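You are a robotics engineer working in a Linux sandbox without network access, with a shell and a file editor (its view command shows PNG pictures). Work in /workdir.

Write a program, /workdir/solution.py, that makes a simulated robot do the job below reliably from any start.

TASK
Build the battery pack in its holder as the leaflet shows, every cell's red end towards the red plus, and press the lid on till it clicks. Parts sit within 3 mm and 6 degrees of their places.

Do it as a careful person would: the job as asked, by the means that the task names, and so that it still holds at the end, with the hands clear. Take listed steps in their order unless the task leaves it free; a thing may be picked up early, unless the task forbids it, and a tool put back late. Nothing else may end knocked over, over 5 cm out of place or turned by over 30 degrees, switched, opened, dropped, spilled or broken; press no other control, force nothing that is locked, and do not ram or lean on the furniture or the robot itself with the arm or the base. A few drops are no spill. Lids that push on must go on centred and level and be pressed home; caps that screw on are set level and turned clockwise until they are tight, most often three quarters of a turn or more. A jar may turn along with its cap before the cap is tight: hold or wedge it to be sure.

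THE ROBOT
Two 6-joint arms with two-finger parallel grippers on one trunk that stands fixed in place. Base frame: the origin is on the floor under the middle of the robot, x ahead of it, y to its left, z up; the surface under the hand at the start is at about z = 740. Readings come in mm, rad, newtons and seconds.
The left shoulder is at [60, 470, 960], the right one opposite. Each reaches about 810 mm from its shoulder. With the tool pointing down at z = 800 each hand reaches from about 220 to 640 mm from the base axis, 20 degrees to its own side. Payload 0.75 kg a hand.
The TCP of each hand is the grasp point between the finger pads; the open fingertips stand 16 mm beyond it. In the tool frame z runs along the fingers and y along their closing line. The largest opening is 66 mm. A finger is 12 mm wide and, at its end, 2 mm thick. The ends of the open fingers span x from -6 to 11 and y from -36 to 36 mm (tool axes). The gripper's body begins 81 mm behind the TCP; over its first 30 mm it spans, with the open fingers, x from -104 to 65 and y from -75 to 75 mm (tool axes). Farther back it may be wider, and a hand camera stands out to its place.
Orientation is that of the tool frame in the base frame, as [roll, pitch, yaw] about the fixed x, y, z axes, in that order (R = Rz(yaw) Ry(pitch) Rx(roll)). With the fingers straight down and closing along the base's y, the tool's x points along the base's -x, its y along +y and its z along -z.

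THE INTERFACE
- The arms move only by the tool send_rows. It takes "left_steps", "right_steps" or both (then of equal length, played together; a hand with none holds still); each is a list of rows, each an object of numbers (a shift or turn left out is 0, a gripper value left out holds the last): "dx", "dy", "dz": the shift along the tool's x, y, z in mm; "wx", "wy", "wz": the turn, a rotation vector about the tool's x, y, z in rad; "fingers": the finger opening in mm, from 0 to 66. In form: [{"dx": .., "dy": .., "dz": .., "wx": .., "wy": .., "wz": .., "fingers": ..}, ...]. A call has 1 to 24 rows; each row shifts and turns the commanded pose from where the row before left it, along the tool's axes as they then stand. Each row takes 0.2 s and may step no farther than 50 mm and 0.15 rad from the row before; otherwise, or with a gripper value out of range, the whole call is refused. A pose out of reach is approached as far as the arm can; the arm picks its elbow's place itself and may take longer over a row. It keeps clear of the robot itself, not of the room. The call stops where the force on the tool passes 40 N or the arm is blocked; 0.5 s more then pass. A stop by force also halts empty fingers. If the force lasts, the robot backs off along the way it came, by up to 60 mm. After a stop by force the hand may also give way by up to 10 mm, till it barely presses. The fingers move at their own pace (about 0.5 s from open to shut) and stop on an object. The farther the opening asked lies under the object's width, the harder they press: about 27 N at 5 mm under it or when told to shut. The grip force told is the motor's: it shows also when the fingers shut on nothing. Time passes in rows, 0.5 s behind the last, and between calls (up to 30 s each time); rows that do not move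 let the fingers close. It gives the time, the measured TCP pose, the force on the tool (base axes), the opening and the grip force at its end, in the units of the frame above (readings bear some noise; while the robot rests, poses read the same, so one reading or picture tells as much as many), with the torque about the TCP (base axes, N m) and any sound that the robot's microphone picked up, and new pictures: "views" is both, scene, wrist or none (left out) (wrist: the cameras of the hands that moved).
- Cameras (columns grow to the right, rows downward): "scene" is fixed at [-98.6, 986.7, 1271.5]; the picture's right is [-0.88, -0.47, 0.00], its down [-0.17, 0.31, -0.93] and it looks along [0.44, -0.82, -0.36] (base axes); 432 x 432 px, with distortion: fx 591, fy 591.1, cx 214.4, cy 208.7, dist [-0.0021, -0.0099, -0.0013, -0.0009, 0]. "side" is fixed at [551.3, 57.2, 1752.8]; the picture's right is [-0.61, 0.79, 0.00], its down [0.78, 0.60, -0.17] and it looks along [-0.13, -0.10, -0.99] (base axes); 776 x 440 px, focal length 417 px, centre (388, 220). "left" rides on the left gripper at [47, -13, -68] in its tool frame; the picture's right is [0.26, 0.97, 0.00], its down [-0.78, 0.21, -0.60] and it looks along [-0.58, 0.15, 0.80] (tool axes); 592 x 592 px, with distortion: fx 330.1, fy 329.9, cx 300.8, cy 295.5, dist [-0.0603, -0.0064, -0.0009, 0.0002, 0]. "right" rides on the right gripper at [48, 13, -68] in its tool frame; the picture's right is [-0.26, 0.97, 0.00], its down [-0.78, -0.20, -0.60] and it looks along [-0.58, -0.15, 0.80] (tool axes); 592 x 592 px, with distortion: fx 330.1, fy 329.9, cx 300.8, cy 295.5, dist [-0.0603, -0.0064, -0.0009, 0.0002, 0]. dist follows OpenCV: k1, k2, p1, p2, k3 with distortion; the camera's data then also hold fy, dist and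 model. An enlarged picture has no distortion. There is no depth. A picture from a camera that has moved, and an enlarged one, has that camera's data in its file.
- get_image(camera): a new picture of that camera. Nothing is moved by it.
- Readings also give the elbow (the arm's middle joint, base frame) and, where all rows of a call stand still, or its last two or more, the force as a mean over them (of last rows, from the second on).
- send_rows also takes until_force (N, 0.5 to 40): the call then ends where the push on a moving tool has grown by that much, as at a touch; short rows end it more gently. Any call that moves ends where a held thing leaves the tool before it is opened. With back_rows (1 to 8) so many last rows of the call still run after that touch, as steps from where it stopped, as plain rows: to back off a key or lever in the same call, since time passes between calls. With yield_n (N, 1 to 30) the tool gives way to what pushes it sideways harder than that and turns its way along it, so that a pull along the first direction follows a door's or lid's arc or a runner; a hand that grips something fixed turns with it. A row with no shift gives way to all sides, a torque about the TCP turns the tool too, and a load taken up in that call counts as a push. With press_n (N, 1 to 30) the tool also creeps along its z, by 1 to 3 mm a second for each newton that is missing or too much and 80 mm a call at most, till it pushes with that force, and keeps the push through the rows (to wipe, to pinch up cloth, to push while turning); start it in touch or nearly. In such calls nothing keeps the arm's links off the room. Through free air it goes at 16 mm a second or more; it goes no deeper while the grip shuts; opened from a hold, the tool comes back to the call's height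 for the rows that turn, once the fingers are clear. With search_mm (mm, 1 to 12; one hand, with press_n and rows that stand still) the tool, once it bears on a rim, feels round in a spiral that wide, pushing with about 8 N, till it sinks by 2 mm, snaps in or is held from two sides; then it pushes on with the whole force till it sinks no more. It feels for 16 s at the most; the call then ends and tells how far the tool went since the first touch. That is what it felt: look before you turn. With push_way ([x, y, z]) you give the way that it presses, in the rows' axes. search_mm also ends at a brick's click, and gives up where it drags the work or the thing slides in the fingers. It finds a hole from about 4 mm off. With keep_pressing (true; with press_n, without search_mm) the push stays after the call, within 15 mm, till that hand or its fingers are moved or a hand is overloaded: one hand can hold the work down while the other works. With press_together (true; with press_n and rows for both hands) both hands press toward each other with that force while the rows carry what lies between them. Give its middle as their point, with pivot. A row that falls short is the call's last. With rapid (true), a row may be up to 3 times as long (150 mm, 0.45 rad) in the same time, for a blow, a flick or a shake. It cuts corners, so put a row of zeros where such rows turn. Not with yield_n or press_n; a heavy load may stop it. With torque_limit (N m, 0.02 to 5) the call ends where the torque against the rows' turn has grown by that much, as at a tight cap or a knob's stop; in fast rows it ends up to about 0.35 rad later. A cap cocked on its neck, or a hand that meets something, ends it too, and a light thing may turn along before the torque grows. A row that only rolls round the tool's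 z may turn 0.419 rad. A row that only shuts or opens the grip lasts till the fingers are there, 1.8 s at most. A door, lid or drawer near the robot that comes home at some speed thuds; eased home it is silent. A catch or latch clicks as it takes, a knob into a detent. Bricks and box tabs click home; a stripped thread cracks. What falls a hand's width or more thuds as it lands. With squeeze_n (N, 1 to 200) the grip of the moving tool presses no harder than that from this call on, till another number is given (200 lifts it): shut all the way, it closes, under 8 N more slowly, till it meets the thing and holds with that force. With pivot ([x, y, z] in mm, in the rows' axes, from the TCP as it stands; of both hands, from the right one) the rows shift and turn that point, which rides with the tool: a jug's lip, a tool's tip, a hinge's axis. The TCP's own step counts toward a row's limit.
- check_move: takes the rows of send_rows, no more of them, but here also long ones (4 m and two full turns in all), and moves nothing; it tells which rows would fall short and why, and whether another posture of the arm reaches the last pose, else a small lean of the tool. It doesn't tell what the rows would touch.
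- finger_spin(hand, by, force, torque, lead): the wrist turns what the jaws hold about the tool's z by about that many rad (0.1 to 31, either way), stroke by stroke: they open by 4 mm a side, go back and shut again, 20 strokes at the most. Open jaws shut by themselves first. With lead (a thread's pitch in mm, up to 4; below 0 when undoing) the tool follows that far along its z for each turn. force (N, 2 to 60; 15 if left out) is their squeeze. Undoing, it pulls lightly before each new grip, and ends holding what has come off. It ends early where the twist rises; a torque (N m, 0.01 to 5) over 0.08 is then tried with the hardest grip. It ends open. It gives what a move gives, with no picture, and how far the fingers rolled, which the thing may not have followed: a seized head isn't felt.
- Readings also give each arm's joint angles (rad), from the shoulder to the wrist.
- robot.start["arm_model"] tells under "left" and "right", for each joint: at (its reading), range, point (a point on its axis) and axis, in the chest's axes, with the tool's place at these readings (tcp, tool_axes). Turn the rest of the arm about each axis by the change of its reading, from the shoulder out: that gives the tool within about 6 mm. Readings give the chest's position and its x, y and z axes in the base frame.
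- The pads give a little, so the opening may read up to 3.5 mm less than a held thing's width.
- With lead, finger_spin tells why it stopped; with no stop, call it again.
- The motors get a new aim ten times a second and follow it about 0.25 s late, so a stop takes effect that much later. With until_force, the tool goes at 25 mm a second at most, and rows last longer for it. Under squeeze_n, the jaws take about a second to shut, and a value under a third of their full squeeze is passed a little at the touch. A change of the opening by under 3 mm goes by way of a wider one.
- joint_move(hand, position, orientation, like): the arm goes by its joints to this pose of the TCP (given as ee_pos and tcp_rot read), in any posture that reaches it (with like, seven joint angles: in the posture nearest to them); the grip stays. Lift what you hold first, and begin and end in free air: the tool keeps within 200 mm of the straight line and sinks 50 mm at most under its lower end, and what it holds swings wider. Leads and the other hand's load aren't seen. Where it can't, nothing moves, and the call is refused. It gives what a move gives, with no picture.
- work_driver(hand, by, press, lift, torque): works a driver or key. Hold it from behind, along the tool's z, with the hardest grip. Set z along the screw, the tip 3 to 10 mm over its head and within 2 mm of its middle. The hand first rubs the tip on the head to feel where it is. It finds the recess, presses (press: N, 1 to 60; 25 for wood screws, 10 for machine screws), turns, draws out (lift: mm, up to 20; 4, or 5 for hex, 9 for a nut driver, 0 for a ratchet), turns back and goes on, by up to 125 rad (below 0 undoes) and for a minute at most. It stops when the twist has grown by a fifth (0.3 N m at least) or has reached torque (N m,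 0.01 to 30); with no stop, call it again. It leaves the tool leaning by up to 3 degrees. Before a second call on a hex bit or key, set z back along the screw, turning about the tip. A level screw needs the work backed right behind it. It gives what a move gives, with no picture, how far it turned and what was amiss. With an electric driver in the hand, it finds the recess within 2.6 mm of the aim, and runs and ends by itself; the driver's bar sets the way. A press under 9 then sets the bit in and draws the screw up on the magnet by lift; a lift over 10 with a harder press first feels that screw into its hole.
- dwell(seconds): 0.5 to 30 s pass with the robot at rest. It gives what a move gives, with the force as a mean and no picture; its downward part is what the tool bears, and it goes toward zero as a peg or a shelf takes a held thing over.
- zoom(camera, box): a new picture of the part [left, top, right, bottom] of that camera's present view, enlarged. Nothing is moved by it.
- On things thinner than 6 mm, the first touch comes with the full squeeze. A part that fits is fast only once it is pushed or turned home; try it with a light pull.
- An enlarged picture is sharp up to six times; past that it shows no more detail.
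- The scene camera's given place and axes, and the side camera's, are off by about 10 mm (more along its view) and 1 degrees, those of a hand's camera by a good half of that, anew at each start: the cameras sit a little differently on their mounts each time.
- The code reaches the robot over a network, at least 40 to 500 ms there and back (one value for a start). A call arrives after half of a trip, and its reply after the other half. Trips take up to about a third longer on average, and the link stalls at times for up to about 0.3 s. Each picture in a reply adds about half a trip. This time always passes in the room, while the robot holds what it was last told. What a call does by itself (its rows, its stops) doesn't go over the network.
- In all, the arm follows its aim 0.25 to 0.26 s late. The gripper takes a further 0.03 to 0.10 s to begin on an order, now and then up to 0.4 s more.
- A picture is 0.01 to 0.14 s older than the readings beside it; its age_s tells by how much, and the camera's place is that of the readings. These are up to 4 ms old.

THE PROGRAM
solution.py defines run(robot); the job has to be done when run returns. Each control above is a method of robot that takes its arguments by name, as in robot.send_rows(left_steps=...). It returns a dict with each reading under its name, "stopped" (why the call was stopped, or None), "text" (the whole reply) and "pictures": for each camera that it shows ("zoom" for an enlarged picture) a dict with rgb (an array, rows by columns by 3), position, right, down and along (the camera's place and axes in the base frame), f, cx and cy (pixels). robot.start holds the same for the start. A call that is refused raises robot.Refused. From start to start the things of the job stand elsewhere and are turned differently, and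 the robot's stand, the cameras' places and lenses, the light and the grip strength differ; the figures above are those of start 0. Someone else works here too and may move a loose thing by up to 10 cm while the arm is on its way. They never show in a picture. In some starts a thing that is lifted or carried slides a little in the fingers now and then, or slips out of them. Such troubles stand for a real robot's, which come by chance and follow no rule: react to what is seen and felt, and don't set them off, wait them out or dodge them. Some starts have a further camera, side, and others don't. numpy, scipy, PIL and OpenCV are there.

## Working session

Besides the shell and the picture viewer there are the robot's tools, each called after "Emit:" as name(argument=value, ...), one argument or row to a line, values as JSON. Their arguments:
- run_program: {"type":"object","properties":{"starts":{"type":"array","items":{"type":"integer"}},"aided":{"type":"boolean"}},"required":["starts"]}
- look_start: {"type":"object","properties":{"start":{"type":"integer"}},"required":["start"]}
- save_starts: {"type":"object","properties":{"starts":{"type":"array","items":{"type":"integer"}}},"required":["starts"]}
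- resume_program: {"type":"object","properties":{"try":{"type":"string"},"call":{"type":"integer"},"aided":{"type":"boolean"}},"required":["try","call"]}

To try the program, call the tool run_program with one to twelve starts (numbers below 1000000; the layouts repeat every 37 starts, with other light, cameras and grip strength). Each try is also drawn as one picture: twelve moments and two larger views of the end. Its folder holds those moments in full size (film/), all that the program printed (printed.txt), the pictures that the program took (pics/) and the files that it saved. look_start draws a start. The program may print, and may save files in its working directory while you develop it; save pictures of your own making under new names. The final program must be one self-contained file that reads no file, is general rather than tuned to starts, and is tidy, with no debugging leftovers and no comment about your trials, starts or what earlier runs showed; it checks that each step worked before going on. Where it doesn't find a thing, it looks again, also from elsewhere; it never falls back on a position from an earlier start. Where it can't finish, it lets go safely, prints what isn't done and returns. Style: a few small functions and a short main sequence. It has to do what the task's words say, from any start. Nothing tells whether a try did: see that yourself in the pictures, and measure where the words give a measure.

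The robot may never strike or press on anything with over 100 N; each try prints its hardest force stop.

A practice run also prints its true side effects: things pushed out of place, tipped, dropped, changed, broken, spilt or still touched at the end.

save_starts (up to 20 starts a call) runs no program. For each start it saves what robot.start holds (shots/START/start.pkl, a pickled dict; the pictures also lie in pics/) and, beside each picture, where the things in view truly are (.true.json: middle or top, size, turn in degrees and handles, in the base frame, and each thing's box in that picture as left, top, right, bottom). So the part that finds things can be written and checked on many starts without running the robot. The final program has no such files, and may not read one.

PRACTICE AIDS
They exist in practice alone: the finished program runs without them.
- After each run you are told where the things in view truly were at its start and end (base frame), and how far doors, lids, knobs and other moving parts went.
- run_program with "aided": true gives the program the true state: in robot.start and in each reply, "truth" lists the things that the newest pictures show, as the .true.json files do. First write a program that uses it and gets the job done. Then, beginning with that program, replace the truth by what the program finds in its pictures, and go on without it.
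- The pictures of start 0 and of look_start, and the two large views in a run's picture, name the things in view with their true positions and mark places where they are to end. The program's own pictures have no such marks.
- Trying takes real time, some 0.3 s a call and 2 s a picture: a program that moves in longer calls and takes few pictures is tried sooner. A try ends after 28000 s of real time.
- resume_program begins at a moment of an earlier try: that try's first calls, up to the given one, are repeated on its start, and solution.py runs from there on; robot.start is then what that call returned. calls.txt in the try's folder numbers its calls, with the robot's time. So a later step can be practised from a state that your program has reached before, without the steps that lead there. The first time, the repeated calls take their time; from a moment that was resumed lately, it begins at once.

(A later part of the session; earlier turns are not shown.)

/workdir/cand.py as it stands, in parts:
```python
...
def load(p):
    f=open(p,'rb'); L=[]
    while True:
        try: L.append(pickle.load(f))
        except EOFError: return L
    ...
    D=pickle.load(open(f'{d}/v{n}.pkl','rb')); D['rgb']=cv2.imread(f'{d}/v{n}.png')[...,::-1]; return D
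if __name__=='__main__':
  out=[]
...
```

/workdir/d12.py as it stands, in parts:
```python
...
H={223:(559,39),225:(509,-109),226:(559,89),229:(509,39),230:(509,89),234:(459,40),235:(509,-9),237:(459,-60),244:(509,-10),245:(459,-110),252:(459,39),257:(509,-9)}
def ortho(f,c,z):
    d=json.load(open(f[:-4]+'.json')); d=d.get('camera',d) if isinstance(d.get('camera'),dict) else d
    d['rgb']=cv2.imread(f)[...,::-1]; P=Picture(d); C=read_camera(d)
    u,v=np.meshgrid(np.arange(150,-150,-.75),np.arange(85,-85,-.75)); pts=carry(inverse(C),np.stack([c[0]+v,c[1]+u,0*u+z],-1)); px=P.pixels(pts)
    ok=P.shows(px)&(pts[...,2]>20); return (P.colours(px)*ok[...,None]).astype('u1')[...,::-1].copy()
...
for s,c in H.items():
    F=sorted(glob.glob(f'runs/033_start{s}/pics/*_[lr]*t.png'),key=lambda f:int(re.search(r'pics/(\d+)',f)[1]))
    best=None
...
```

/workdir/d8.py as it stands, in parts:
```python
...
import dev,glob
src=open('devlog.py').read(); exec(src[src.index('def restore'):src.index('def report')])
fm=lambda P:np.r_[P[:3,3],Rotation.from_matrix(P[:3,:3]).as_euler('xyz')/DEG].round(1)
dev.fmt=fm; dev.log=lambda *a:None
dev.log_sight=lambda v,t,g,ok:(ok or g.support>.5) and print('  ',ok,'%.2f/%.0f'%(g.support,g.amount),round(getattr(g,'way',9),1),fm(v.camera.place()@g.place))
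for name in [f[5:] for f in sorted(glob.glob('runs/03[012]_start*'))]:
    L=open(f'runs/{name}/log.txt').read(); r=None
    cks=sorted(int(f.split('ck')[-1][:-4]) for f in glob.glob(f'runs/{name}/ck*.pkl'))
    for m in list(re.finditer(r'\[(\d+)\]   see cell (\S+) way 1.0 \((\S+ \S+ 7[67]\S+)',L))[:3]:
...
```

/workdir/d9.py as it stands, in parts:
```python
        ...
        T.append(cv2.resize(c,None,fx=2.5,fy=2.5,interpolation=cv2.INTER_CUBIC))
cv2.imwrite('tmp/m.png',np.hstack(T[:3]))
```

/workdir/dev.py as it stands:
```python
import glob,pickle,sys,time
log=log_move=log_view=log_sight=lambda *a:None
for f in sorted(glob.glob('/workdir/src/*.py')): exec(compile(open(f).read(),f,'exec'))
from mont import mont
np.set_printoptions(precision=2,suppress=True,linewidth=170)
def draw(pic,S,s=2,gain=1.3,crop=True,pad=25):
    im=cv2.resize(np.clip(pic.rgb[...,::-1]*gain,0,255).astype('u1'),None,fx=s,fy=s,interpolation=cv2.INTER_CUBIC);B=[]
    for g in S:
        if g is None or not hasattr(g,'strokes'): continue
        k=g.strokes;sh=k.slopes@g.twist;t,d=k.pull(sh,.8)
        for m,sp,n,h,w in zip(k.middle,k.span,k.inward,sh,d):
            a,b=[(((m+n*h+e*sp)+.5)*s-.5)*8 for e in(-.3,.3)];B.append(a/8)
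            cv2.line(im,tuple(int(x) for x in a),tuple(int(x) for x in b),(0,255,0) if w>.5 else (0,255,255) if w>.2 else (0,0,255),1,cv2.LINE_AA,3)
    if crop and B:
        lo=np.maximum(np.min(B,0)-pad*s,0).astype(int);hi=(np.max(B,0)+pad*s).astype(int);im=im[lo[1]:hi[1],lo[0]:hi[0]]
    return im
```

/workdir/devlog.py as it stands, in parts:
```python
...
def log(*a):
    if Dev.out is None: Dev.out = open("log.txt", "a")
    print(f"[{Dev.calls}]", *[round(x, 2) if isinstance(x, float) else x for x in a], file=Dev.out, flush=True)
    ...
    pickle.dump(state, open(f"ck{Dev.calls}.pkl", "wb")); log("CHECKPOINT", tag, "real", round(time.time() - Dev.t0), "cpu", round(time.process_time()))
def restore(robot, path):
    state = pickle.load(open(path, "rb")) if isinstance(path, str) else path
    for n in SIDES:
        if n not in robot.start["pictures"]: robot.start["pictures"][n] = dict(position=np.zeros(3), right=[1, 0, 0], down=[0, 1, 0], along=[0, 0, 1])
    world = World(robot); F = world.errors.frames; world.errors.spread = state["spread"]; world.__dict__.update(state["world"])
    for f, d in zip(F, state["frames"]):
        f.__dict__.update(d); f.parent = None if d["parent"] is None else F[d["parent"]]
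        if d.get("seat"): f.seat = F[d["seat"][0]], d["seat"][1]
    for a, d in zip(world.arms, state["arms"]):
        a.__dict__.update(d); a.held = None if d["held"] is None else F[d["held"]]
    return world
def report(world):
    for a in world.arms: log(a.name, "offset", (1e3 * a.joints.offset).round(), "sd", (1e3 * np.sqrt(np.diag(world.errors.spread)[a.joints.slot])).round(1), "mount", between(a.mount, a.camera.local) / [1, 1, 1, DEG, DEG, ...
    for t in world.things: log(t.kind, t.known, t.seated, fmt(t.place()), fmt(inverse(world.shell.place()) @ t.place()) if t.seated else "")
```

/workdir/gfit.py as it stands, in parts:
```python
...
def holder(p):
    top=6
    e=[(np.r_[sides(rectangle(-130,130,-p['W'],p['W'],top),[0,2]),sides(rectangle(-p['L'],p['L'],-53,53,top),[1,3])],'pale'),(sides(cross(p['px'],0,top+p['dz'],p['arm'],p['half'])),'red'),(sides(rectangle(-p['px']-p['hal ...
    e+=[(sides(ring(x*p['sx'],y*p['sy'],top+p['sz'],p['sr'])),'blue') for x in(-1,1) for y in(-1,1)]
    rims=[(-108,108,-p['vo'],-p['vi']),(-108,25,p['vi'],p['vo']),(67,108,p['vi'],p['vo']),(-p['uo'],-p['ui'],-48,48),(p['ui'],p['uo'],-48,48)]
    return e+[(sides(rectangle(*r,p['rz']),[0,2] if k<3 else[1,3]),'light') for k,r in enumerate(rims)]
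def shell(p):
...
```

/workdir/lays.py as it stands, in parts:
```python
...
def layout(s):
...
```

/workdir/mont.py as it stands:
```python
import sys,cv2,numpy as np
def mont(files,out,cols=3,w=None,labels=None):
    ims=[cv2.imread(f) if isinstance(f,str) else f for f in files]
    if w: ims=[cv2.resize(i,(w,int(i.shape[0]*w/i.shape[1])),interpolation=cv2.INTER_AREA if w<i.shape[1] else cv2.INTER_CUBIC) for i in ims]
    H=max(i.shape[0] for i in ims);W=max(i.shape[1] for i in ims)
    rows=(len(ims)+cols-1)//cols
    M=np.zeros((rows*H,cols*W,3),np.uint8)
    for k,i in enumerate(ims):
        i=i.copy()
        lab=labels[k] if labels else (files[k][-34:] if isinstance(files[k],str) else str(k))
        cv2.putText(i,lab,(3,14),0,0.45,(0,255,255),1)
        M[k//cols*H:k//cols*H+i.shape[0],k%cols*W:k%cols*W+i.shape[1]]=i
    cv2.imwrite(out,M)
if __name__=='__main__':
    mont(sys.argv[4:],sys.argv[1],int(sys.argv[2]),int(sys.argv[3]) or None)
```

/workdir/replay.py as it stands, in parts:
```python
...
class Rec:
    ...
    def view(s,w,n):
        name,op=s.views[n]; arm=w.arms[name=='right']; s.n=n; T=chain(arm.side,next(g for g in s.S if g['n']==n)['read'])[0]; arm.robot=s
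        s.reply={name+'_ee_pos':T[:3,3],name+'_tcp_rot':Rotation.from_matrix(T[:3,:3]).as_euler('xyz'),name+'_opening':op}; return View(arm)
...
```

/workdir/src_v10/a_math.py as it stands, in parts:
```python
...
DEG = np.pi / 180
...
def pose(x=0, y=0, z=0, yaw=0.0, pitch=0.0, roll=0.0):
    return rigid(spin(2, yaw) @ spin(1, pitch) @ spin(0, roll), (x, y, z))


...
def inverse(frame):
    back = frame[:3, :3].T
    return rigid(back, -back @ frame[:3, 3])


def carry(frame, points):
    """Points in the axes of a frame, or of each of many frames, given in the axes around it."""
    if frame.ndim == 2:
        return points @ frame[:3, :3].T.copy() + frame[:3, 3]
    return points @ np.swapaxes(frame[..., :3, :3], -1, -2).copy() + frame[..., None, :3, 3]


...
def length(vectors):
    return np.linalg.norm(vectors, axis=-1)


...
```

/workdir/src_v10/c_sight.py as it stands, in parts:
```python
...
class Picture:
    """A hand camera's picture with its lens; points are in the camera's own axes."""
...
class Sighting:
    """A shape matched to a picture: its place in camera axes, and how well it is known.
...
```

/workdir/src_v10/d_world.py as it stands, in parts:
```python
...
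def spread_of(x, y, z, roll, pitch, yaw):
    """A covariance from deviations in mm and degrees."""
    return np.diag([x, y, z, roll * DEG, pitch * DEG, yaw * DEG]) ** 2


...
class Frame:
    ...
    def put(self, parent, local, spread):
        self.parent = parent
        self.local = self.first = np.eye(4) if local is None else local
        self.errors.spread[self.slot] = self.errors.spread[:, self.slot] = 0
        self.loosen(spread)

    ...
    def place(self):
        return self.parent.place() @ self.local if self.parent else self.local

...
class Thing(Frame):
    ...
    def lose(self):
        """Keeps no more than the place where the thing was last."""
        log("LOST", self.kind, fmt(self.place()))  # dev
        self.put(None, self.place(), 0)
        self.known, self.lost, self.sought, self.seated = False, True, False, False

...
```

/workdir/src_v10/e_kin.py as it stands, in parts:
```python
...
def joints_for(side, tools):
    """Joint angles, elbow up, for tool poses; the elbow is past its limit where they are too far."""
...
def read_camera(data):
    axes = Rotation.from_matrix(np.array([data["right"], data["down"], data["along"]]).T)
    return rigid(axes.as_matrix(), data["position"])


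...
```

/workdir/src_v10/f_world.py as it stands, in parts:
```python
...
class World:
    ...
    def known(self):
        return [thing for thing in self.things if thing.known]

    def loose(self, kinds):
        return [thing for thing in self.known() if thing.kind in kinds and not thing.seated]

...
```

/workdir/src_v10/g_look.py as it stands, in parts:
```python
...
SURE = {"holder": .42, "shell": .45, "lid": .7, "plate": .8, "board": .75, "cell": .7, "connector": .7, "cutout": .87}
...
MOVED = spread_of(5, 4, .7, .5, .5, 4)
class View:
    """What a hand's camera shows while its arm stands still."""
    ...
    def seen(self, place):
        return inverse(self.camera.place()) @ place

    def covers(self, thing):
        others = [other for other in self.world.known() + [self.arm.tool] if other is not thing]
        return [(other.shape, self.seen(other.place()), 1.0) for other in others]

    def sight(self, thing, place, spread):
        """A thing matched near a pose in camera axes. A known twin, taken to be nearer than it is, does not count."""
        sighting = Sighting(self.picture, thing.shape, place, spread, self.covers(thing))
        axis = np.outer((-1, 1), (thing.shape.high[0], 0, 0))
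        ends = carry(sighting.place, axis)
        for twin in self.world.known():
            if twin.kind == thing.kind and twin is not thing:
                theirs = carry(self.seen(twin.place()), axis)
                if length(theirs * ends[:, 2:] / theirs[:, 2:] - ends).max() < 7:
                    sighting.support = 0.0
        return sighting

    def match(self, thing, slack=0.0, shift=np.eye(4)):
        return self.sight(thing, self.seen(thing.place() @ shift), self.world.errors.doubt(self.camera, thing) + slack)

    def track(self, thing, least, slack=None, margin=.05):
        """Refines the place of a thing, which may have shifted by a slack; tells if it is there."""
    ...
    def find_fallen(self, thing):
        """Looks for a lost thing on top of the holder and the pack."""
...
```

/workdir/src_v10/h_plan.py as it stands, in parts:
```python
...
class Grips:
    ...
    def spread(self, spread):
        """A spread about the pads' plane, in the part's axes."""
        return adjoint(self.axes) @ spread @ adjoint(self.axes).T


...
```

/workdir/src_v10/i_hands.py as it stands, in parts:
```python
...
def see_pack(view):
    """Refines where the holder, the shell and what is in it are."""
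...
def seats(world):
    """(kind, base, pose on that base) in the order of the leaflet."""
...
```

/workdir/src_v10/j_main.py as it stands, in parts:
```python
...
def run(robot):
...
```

View /workdir/tmp/end_a.png

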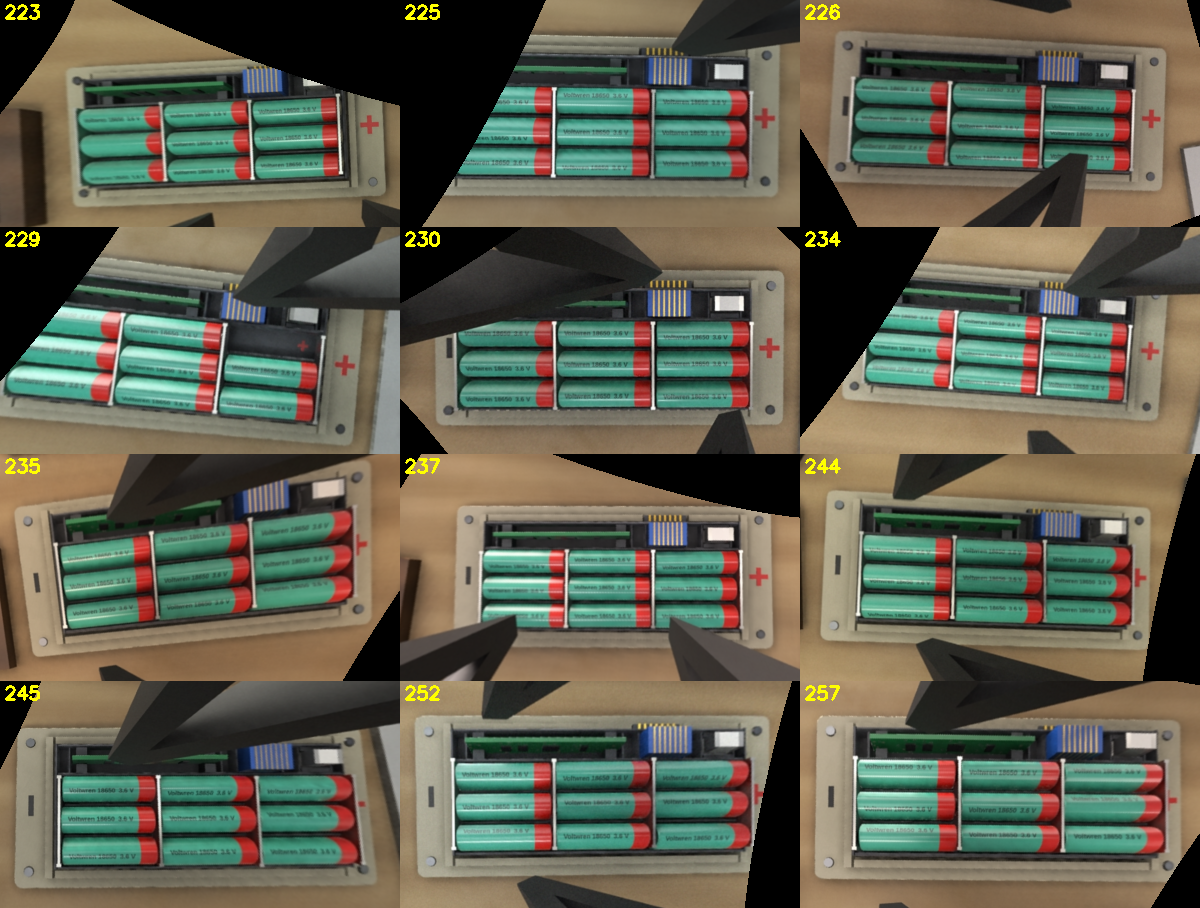

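View /workdir/tmp/end_b.png

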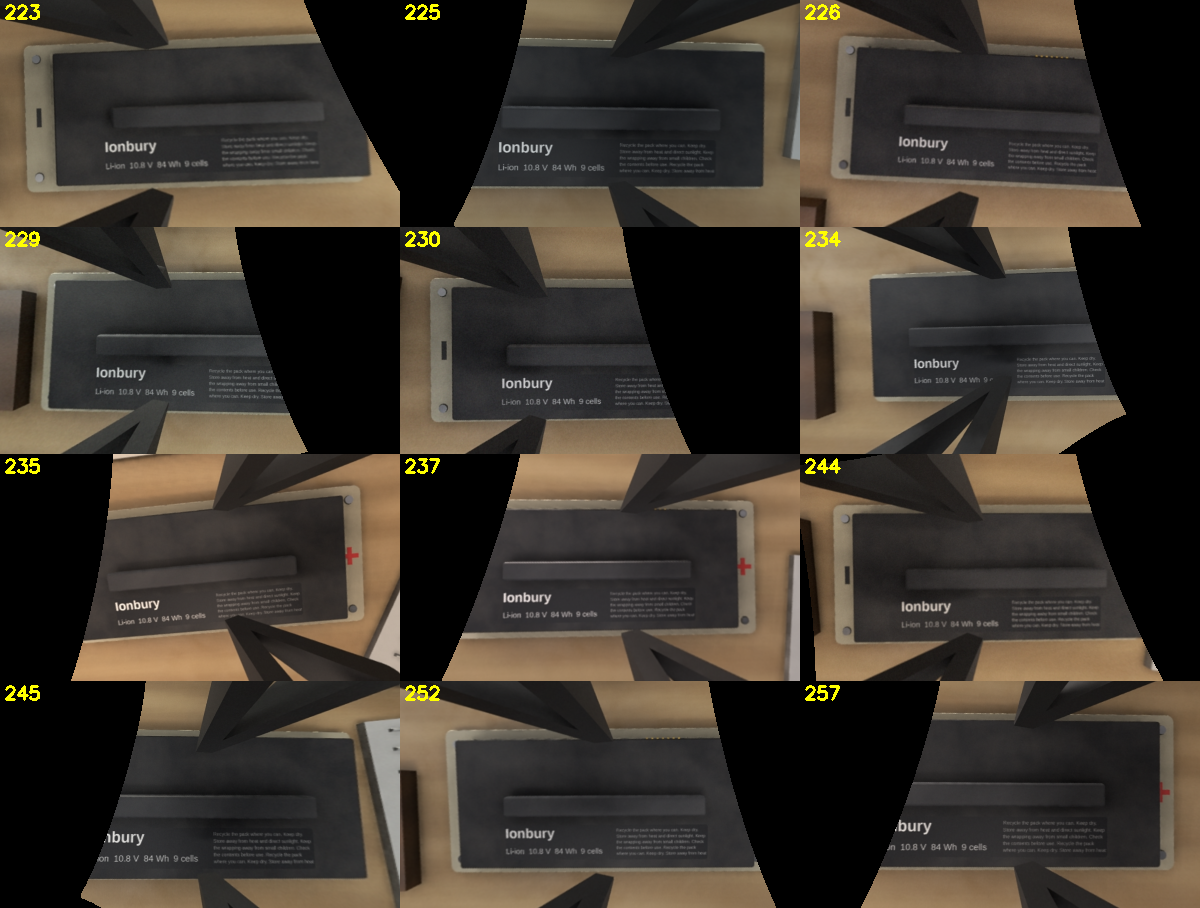

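View /workdir/tmp/end_s.png

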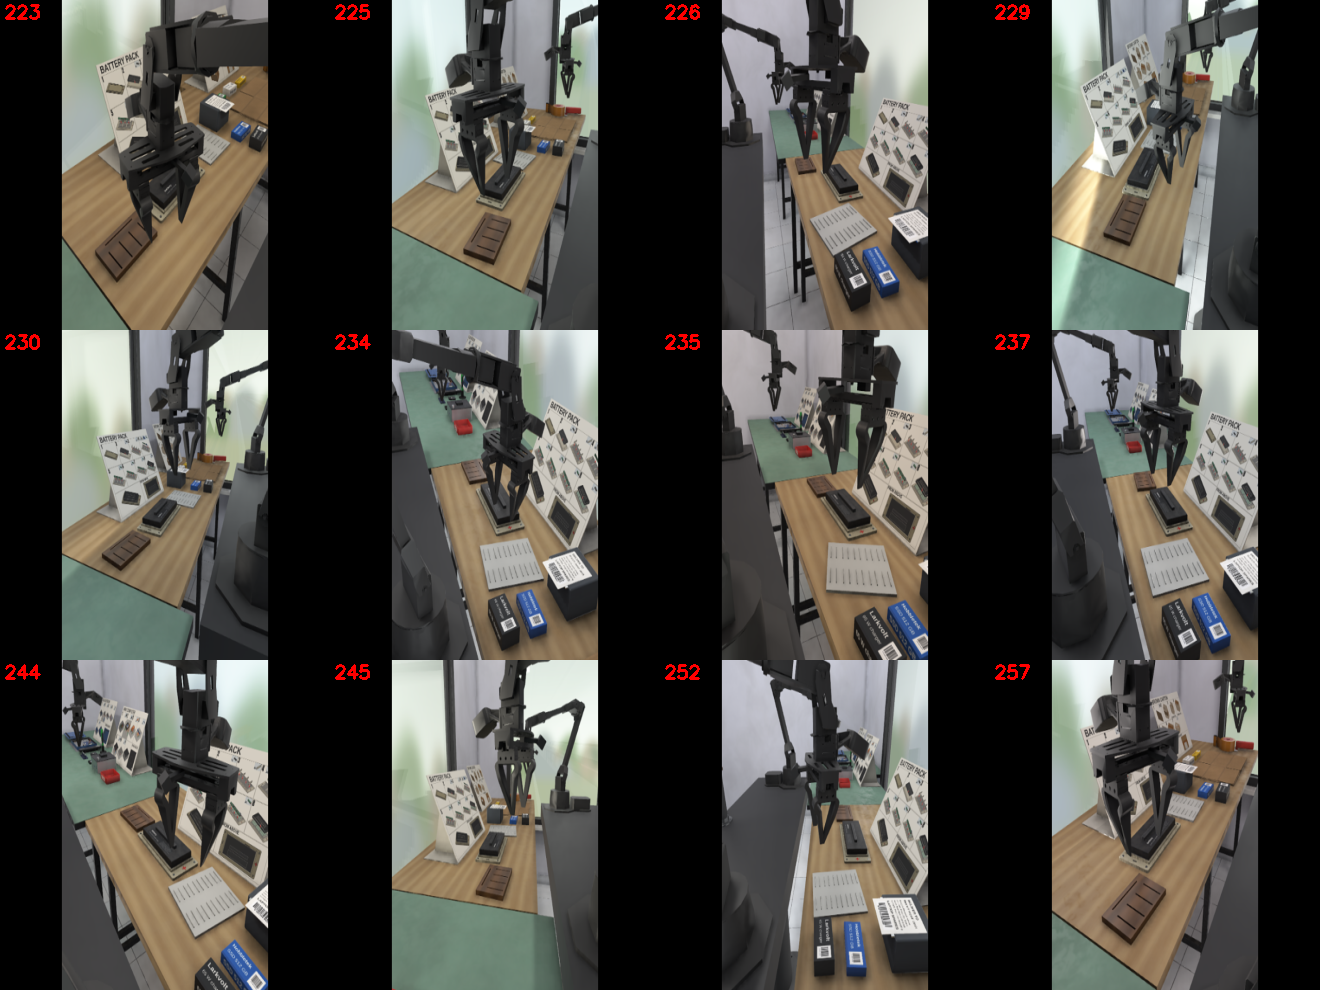

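```bash
cd /workdir && cat > d13.py <<'E'
exec(open('d12.py').read().split('A=[]')[0])
s=int(sys.argv[1]); a,b=int(sys.argv[2]),int(sys.argv[3]); c=H[s]
F=sorted(glob.glob(f'runs/033_start{s}/pics/*_[lr]*t.png'),key=lambda f:int(re.search(r'pics/(\d+)',f)[1]))
T=[]
for f in F:
    n=int(re.search(r'pics/(\d+)',f)[1])
    if a<=n<=b:
        im=ortho(f,c,762)
        if (im[50:180,200:340].sum(-1)>0).mean()>.8:
            im=cv2.resize(im,None,fx=.55,fy=.55,interpolation=cv2.INTER_AREA); cv2.putText(im,str(n)+f[-9:-8],(2,14),0,.5,(0,255,255),2); T.append(im)
step=-(-len(T)//48); T=T[::step]; T+=[0*T[0]]*(-len(T)%6)
cv2.imwrite('tmp/m.png',np.vstack([np.hstack(T[i:i+6]) for i in range(0,len(T),6)])); print(len(F),step)
E
python d13.py 229 480 1130
```

```text
179 1
```

View /workdir/tmp/m.png

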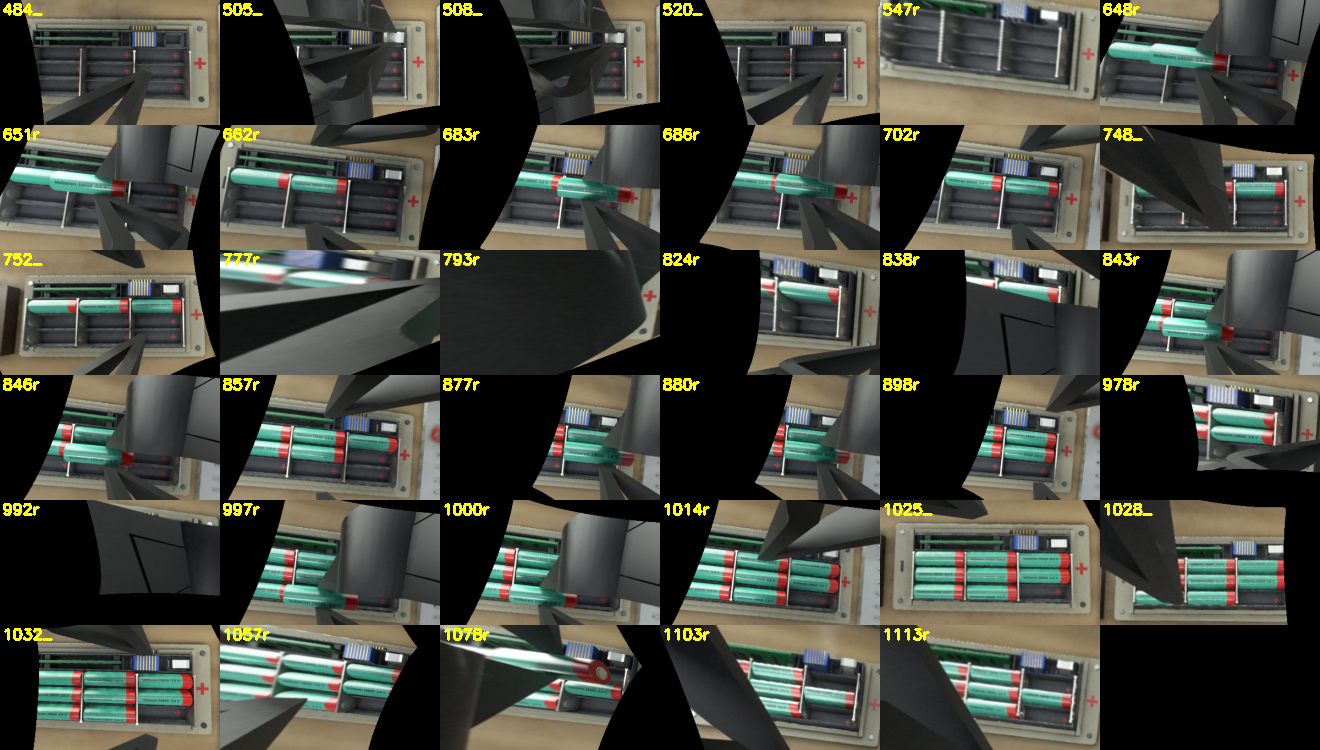

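```bash
cd /workdir && cat > d14.py <<'E'
import glob,cv2,numpy as np,re,sys
s,a,b=map(int,sys.argv[1:4]); k=int(sys.argv[4]) if len(sys.argv)>4 else 5; run=sys.argv[5] if len(sys.argv)>5 else '033'
F=sorted(glob.glob(f'runs/{run}_start{s}/pics/*_[lr]*t.png'),key=lambda f:int(re.search(r'pics/(\d+)',f)[1])); T=[]
for f in F:
    n=int(re.search(r'pics/(\d+)',f)[1])
    if a<=n<=b:
        im=cv2.resize(cv2.imread(f),(1320//k,)*2,interpolation=cv2.INTER_AREA); cv2.putText(im,str(n)+f.split('_')[-1][0],(2,16),0,.6,(0,255,255),2); T.append(im)
T+=[0*T[0]]*(-len(T)%k)
cv2.imwrite('tmp/m.png',np.vstack([np.hstack(T[i:i+k]) for i in range(0,len(T),k)])); print(len(T))
E
python d14.py 229 1014 1190; cat runs/033_start229/printed.txt
```

```text
30
Trying again: the cell is not in the hand
Trying again: the cell is no longer where it was
Trying again: the fingers did not get down
Trying again: no cell was found within reach
Trying again: the fingers did not get down
Trying again: the cell is no longer where it was
The pack is built and its lid has clicked.
```

View /workdir/tmp/m.png

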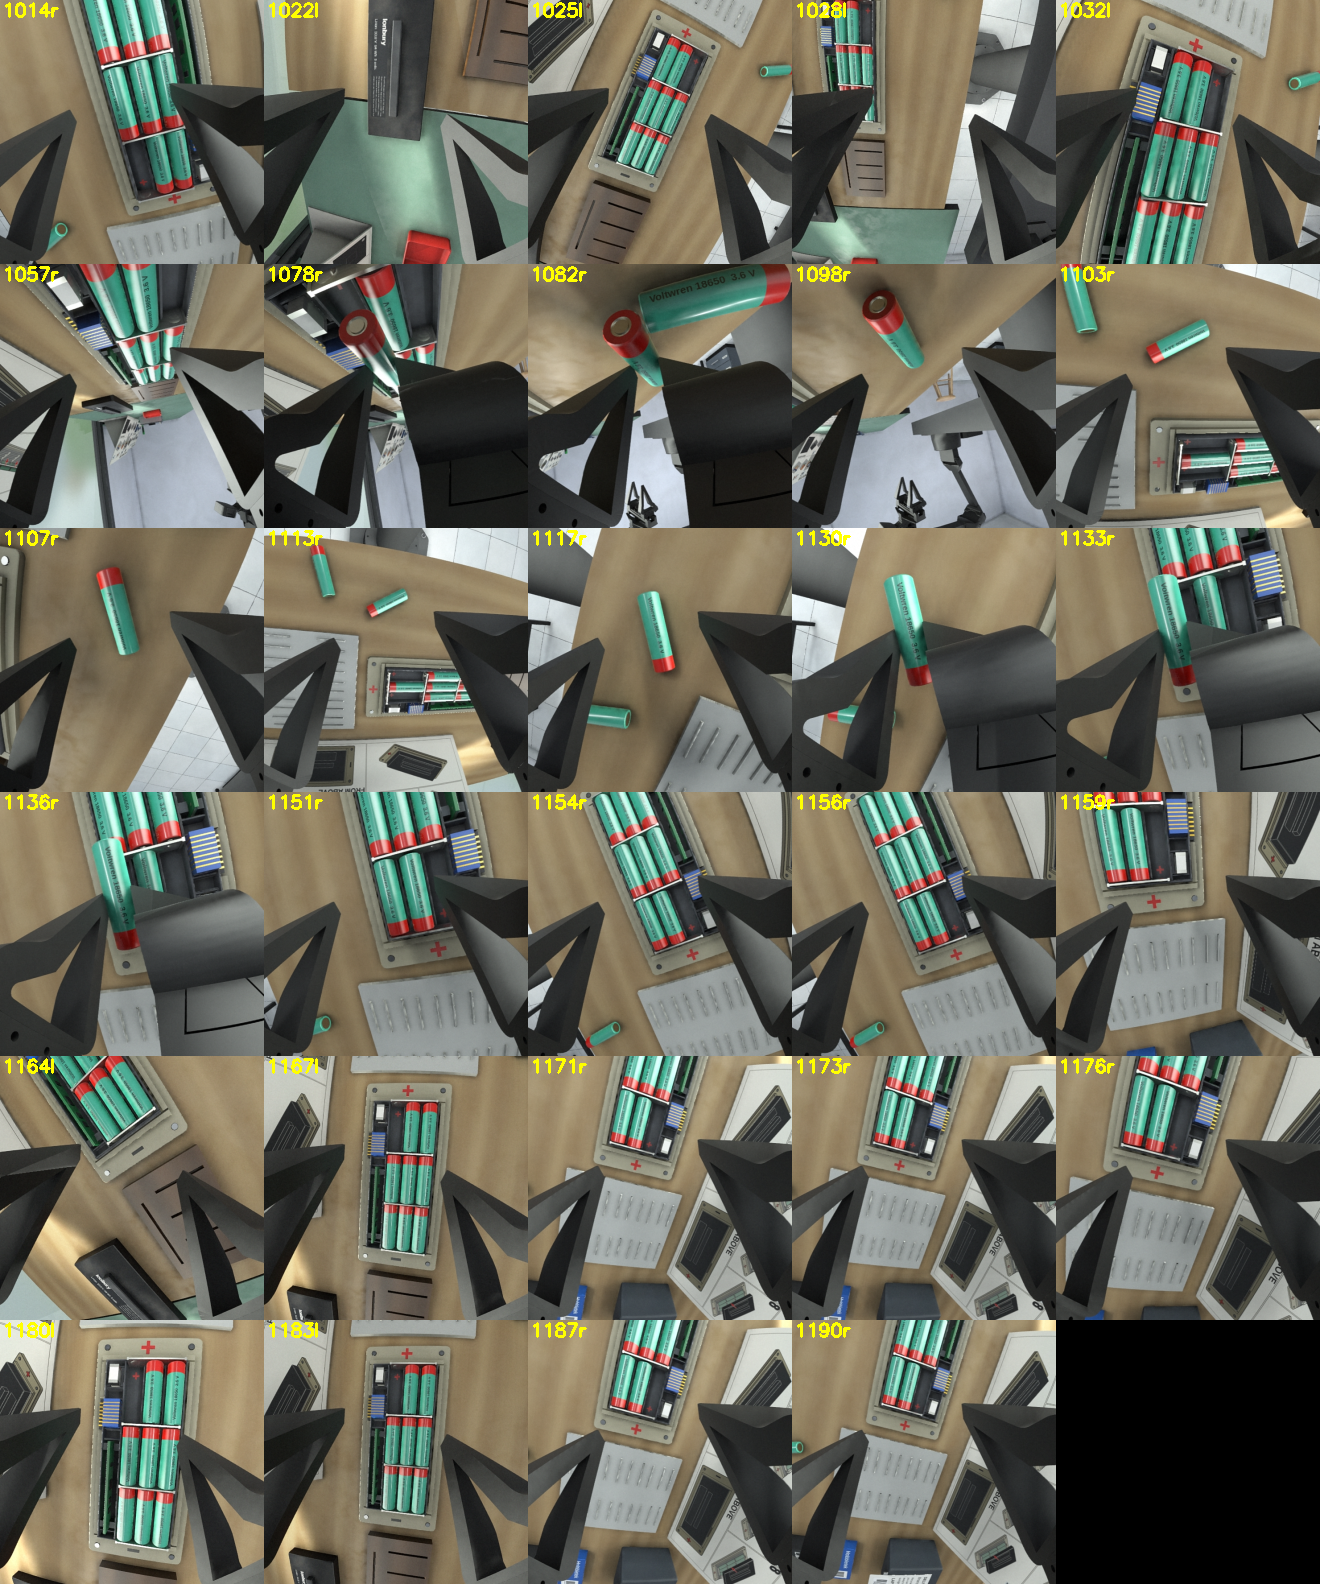

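```bash
cd /workdir && python d14.py 229 702 830 5 && cat runs/033_start229/pics/752_left.json | head -c 700; ls shots/7; cat lays.py | head -30
```

```text
15
{"position": [504.6, -30.2, 888.2], "right": [-0.9572, -0.2416, -0.1593], "down": [-0.2814, 0.9056, 0.3171], "along": [0.0677, 0.3484, -0.9349], "f": 330.1, "cx": 300.8, "cy": 295.5, "fy": 329.9, "dist": [-0.0603, -0.0064, -0.0009, 0.0002, 0], "model": "radial", "age_s": 0.078}pics
start.pkl
import os; os.environ['OMP_NUM_THREADS']=os.environ['OPENBLAS_NUM_THREADS']='1'
from dev import *
class R: start=pickle.load(open('/workdir/shots/0/start.pkl','rb'))
LAY=pickle.load(open('/workdir/lay.pkl','rb'))
KIND={'shell':'shell','plate':'plate','board':'board','connector':'connector','cutout':'cutout','cell':'cell'}
def layout(s):
    L=LAY[s]; w=World(R); hx,hy=L['holder']; w.holder.local=pose(hx+5,hy,740,-90*DEG); w.holder.known=True
    cells=[]
    for t in L['things']:
        kind=t['name'].split()[-1]
        if kind not in KIND: continue
        th=next(x for x in w.things if x.kind==kind and not x.known); x,y,z=t['centre']
        th.put(None,pose(x,y,740+REST[kind],(t['yaw']+90*(kind=='plate'))*DEG),0); th.known=True
        if kind=='cell': cells.append(th)
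    if len(cells)==8:
        th=w.things[-1]; th.put(None,cells[6].local.copy(),0); th.local[:3,3]+=(cells[6].local[:3,3]-cells[0].local[:3,3])/3; th.known=True
    if L['lid']: w.lid.put(None,pose(*L['lid'][:2],740,L['lid'][2]*DEG),0); w.lid.known=True
    return w
```

View /workdir/tmp/m.png

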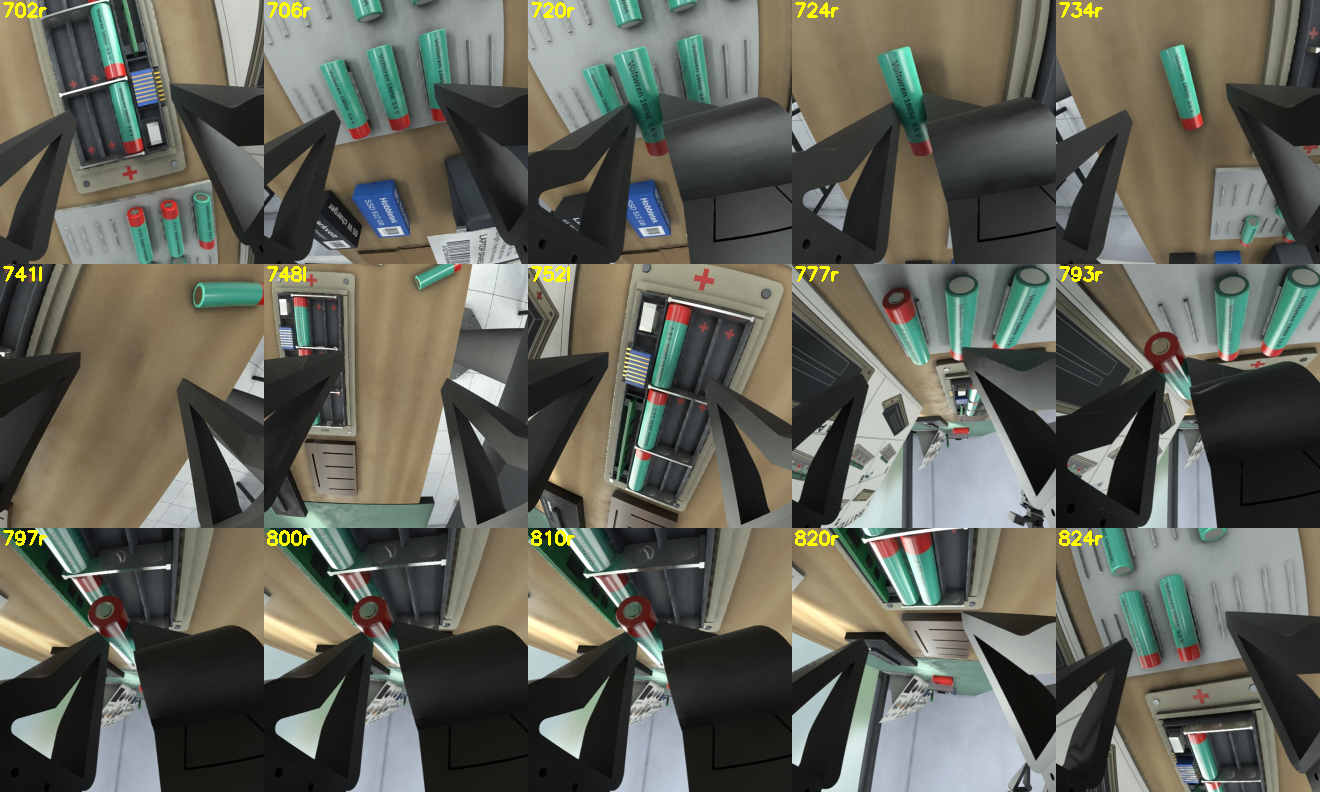

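```bash
cd /workdir && cat > d15.py <<'E'
from lays import *
import dev,json
fm=lambda P:np.r_[P[:3,3],Rotation.from_matrix(P[:3,:3]).as_euler('xyz')/DEG].round(1)
dev.fmt=fm
def scene(run,n,side,count,c):
    w=layout(int(run.split('start')[1])%37); w.holder.local=pose(c[0]-3.3,c[1],740,-90*DEG)
    for k,(kind,base,local) in enumerate(seats(w)):
        if k<8+count: t=w.loose([kind])[0]; t.put(base,local,0); t.seated=True
    for t in w.loose(['cell']): t.known=False
    f=f'runs/{run}/pics/{n}_{side}'; d=json.load(open(f+'.json')); d['rgb']=cv2.imread(f+'.png')[...,::-1]
    arm=w.arms[side=='right']; v=View.__new__(View); v.arm,v.world,v.camera,v.picture=arm,w,arm.camera,Picture(d)
    arm.joints.read=joints_for(arm.side,read_camera(d)@inverse(arm.mount)); w.errors.spread[:]=0
    best=max((Sighting(v.picture,w.shell.shape,v.seen(w.shell.place()@pose(x,y)),spread_of(8,8,8,3,3,3),v.covers(w.shell)) for x in range(-24,25,12) for y in range(-24,25,12)),key=lambda g:g.support)
    w.holder.local=v.camera.place()@best.place@inverse(w.shell.local); G=pose(c[0]-3.3,c[1],740,-90*DEG)@inverse(w.holder.local)
    arm.joints.parent.local=G@arm.joints.parent.local; w.holder.local=G@w.holder.local
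    w.errors.spread[arm.camera.slot,arm.camera.slot]=spread_of(.5,.5,.5,.2,.2,.2)
    print(n,'shell %.2f'%best.support); return w,v
def show(v,t,g,ok):
    if ok or g.support>.5:
        ax=np.outer((-1,1),(32.4,0,0)); e=carry(g.place,ax); out=[]
        for o in v.world.known():
            if o.kind=='cell' and o is not t:
                th=carry(v.seen(o.place()),ax); d=(th*e[:,2:]/th[:,2:]-e); out.append((length(d).max(),(d@g.place[:3,:3]).round(1).tolist()))
        print('  ',ok,'%.2f/%.0f'%(g.support,g.amount),round(getattr(g,'way',9),1),fm(v.camera.place()@g.place),min(out)[1] if out else '')
dev.log_sight=show
if __name__=='__main__':
  for n,count in ((748,3),(752,3),(1025,8),(1028,8),(1032,8)):
    w,v=scene('033_start229',n,'left',count,(509,39)); th=w.things[-1]; th.lose(); v.find_fallen(th)
    if not th.known: th.put(None,pose(516,-32,772,-90*DEG),spread_of(2,2,4,4,4,1)); th.known=True
    print('  track',v.track(th,.75*SURE['cell'],MOVED))
E
python d15.py
```

```text
748 shell 0.77
   True 0.83/24 1.0 [511.5 -18.2 768.4  -0.5   0.3  90. ] [[50.1, 10.7, 21.3], [-81.1, -18.9, -34.7]]
   True 0.83/24 9 [511.5 -18.3 768.5  -2.    1.1  89.2] [[49.6, 10.7, 22.3], [-80.3, -18.8, -36.4]]
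  track True
752 shell 0.48
   False 0.70/29 1.0 [515.1  44.7 769.2  -0.2  -0.2  90. ] [[40.2, 0.5, 14.3], [-66.1, -3.0, -23.4]]
   True 0.70/37 0.9 [514.9 -21.7 769.7  -0.4   0.5  89.9] [[48.4, 0.7, 17.8], [-76.2, -3.6, -27.9]]
   True 0.83/35 9 [515.2 -20.8 766.3   0.6   1.3  89.8] [[48.0, 1.0, 18.5], [-77.6, -4.3, -29.7]]
  track True
1025 shell 0.65
   True 0.93/11 1.0 [497.3 -14.8 765.5  -0.    0.1  90.1] [[51.8, 1.9, 3.5], [-79.2, 2.7, -4.4]]
   True 0.93/11 9 [497.2 -15.  765.   -0.1   0.1  90.1] [[51.9, 1.9, 3.5], [-79.3, 2.7, -4.5]]
  track True
1028 shell 0.62
   True 0.93/15 1.0 [491.3 -17.  768.5  -0.    1.5  90. ] [[56.0, 8.9, 23.4], [-86.7, -13.2, -36.1]]
   True 0.95/13 9 [491.6 -17.2 767.6  -0.2   2.1  89.8] [[55.9, 9.1, 24.0], [-86.5, -13.5, -37.1]]
  track True
1032 shell 0.52
   True 0.96/29 1.0 [494.9 -47.1 768.4   0.1   0.6 -90.3] [[-17.1, 1.8, -2.9], [-19.6, 1.8, -3.1]]
   True 0.94/30 9 [495.2 -46.7 769.1   0.2   0.9 -90.4] [[-16.8, 1.7, -2.9], [-19.5, 1.7, -3.2]]
  track True
```

```bash
cd /workdir && cat > e2.py <<'E'
from sub import *
s=open('src/g_look.py').read()
a=s.index('    def sight(self'); b=s.index('    def match(self')
s=s[:a]+'''    def sight(self, thing, place, spread):
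        """A thing matched near a pose in camera axes. A match that lies along a known twin is a mistake for that."""
        sighting, half = Sighting(self.picture, thing.shape, place, spread, self.covers(thing)), thing.shape.high[0]
        for twin in self.world.known():
            if twin.kind == thing.kind and thing not in (twin, self.arm.held):
                back = inverse(self.seen(twin.place()))
                eye, ends = back[:3, 3], carry(back @ sighting.place, np.outer((-1, 1), (half, 0, 0)))
                along, across, _ = (eye + (ends - eye) * eye[2] / (eye[2] - ends[:, 2:])).T
                if abs(along.mean()) < half + 8 and abs(across).max() < 7:
                    sighting.support = 0.0
        return sighting

'''+s[b:]
open('src/g_look.py','w').write(s)
E
python e2.py; sed -i 's/    arm=w.arms\[side=="right"\]/&/' d15.py; python d15.py; cat > d16.py <<'E'
from replay import *
import dev,glob
from multiprocessing import Pool
src=open('devlog.py').read(); exec(src[src.index('def restore'):src.index('def report')])
fm=lambda P:np.r_[P[:3,3],Rotation.from_matrix(P[:3,:3]).as_euler('xyz')/DEG].round(1)
dev.fmt=fm; dev.log=lambda *a:None
def f(name):
    out=[]; r=Rec(name); cks=sorted(int(f.split('ck')[-1][:-4]) for f in glob.glob(f'runs/{name}/ck*.pkl')); N=0
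    L=open(f'runs/{name}/log.txt').read(); cc=[int(x) for x in re.findall(r'\[(\d+)\] CHECKPOINT cell',L)]
    todo=[(c,max(v for v in r.views if v<=c)) for c in cc[1::2]+cc[-1:]]
    m=re.search(r'\[(\d+)\] INSPECT',L)
    if m and cc: todo+=[(cc[-1],min(v for v in r.views if v>cc[-1]))]
    for c,n in todo:
        try: w=restore(r,f'runs/{name}/ck{c}.pkl'); v=r.view(w,n)
        except StopIteration: continue
        th=Thing(w.errors,'cell'); w.things.append(th); th.put(None,w.shell.place(),0); th.lose(); see_pack(v); N+=1
        dev.log_sight=lambda v,t,g,ok:t is th and (ok or g.support>.6) and out.append('%s %d %s %.2f/%.0f way %.1f %s'%(name,n,ok,g.support,g.amount,g.way,fm(inverse(w.shell.place())@v.camera.place()@g.place)))
        v.find_fallen(th)
    return N,out
tot=0
for N,out in Pool(2).imap(f,[f[5:] for f in sorted(glob.glob('runs/03[012]_start*')) if f[-3:] not in ('186','190','211')]):
    tot+=N
    for l in out: print(l,flush=True)
print(tot)
E
time timeout 560 python d16.py | cut -c1-130 | tail -60
```

```text
748 shell 0.77
  track False
752 shell 0.48
  track False
1025 shell 0.65
   False 0.56/9 -1.0 [506.   62.2 766.3  -0.    1.6   0.2] [[43.4, 9.1, -4.8], [-21.7, -54.2, -0.5]]
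  track False
1028 shell 0.62
  track False
1032 shell 0.52
   False 0.68/20 -1.0 [467.3  32.  763.2  -0.1  -0.8  89.5] [[74.4, -1.4, -10.1], [-57.7, -8.9, 3.8]]
   False 0.66/12 1.0 [464.9  92.6 759.8   0.1   0.3 -91.4] [[-19.0, 4.2, -4.1], [-17.7, 5.5, -4.4]]
   False 0.52/14 -1.0 [494.9   9.  766.5   0.   -2.2   1.3] [[50.3, -7.4, -22.0], [-7.8, -63.4, 10.0]]
  track False
030_start111 713 False 0.68/18 way 0.2 [-10.   25.5  20.    0.3  -0.7  -0.2]
030_start111 879 False 0.70/16 way -1.0 [-10.3  23.9  22.1   0.6   0.1  -0.1]
030_start127 673 False 0.60/9 way 1.0 [-68.3  -0.8  18.    0.2  -0.7   1.3]
030_start128 788 False 0.61/20 way -1.0 [-18.7  24.6  21.7  -0.    0.7 179.7]
030_start129 1020 False 0.61/23 way 1.0 [-1.   2.7 20.6  1.  -2.5  1.6]
030_start131 924 False 0.66/17 way -1.0 [-15.4  24.   22.7   0.1  -0.4  -0.1]
030_start145 590 False 0.64/19 way -1.0 [-8.3 25.3 19.8  0.  -0.8 -0.1]
031_start154 919 False 0.66/18 way -1.0 [-17.5  23.7  21.4   0.2  -0.    0. ]
031_start158 2398 False 0.64/16 way -1.0 [-12.2  24.1  21.2  -0.3   0.1 179.6]
031_start162 1074 False 0.86/6 way 0.2 [ -68.3    1.9   19.7   -0.2   -2.4 -178.8]
031_start169 865 False 0.80/13 way 1.0 [-68.  -24.7  18.7   0.6   1.3   1.4]
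031_start174 2715 False 0.72/16 way -1.0 [-17.1  25.7  19.1   0.5   0.4   0.2]
032_start187 808 False 0.61/18 way -1.0 [-4.2 25.  21.7 -0.  -0.4  0.1]
032_start194 901 False 0.61/19 way 0.2 [-29.1  24.2  22.7  -0.1   0.5 180. ]
032_start213 852 False 0.66/14 way -1.0 [-14.7  23.   23.8   0.4  -0.3  -0. ]
032_start218 941 False 0.63/16 way 0.2 [ -11.9   23.6   21.7   -0.1   -0.3 -180. ]
032_start221 799 False 0.64/16 way -1.0 [-10.8  23.5  22.4   0.2   0.3  -0.1]
135
real	2m33.532s
user	4m52.616s
sys	0m2.005s
```

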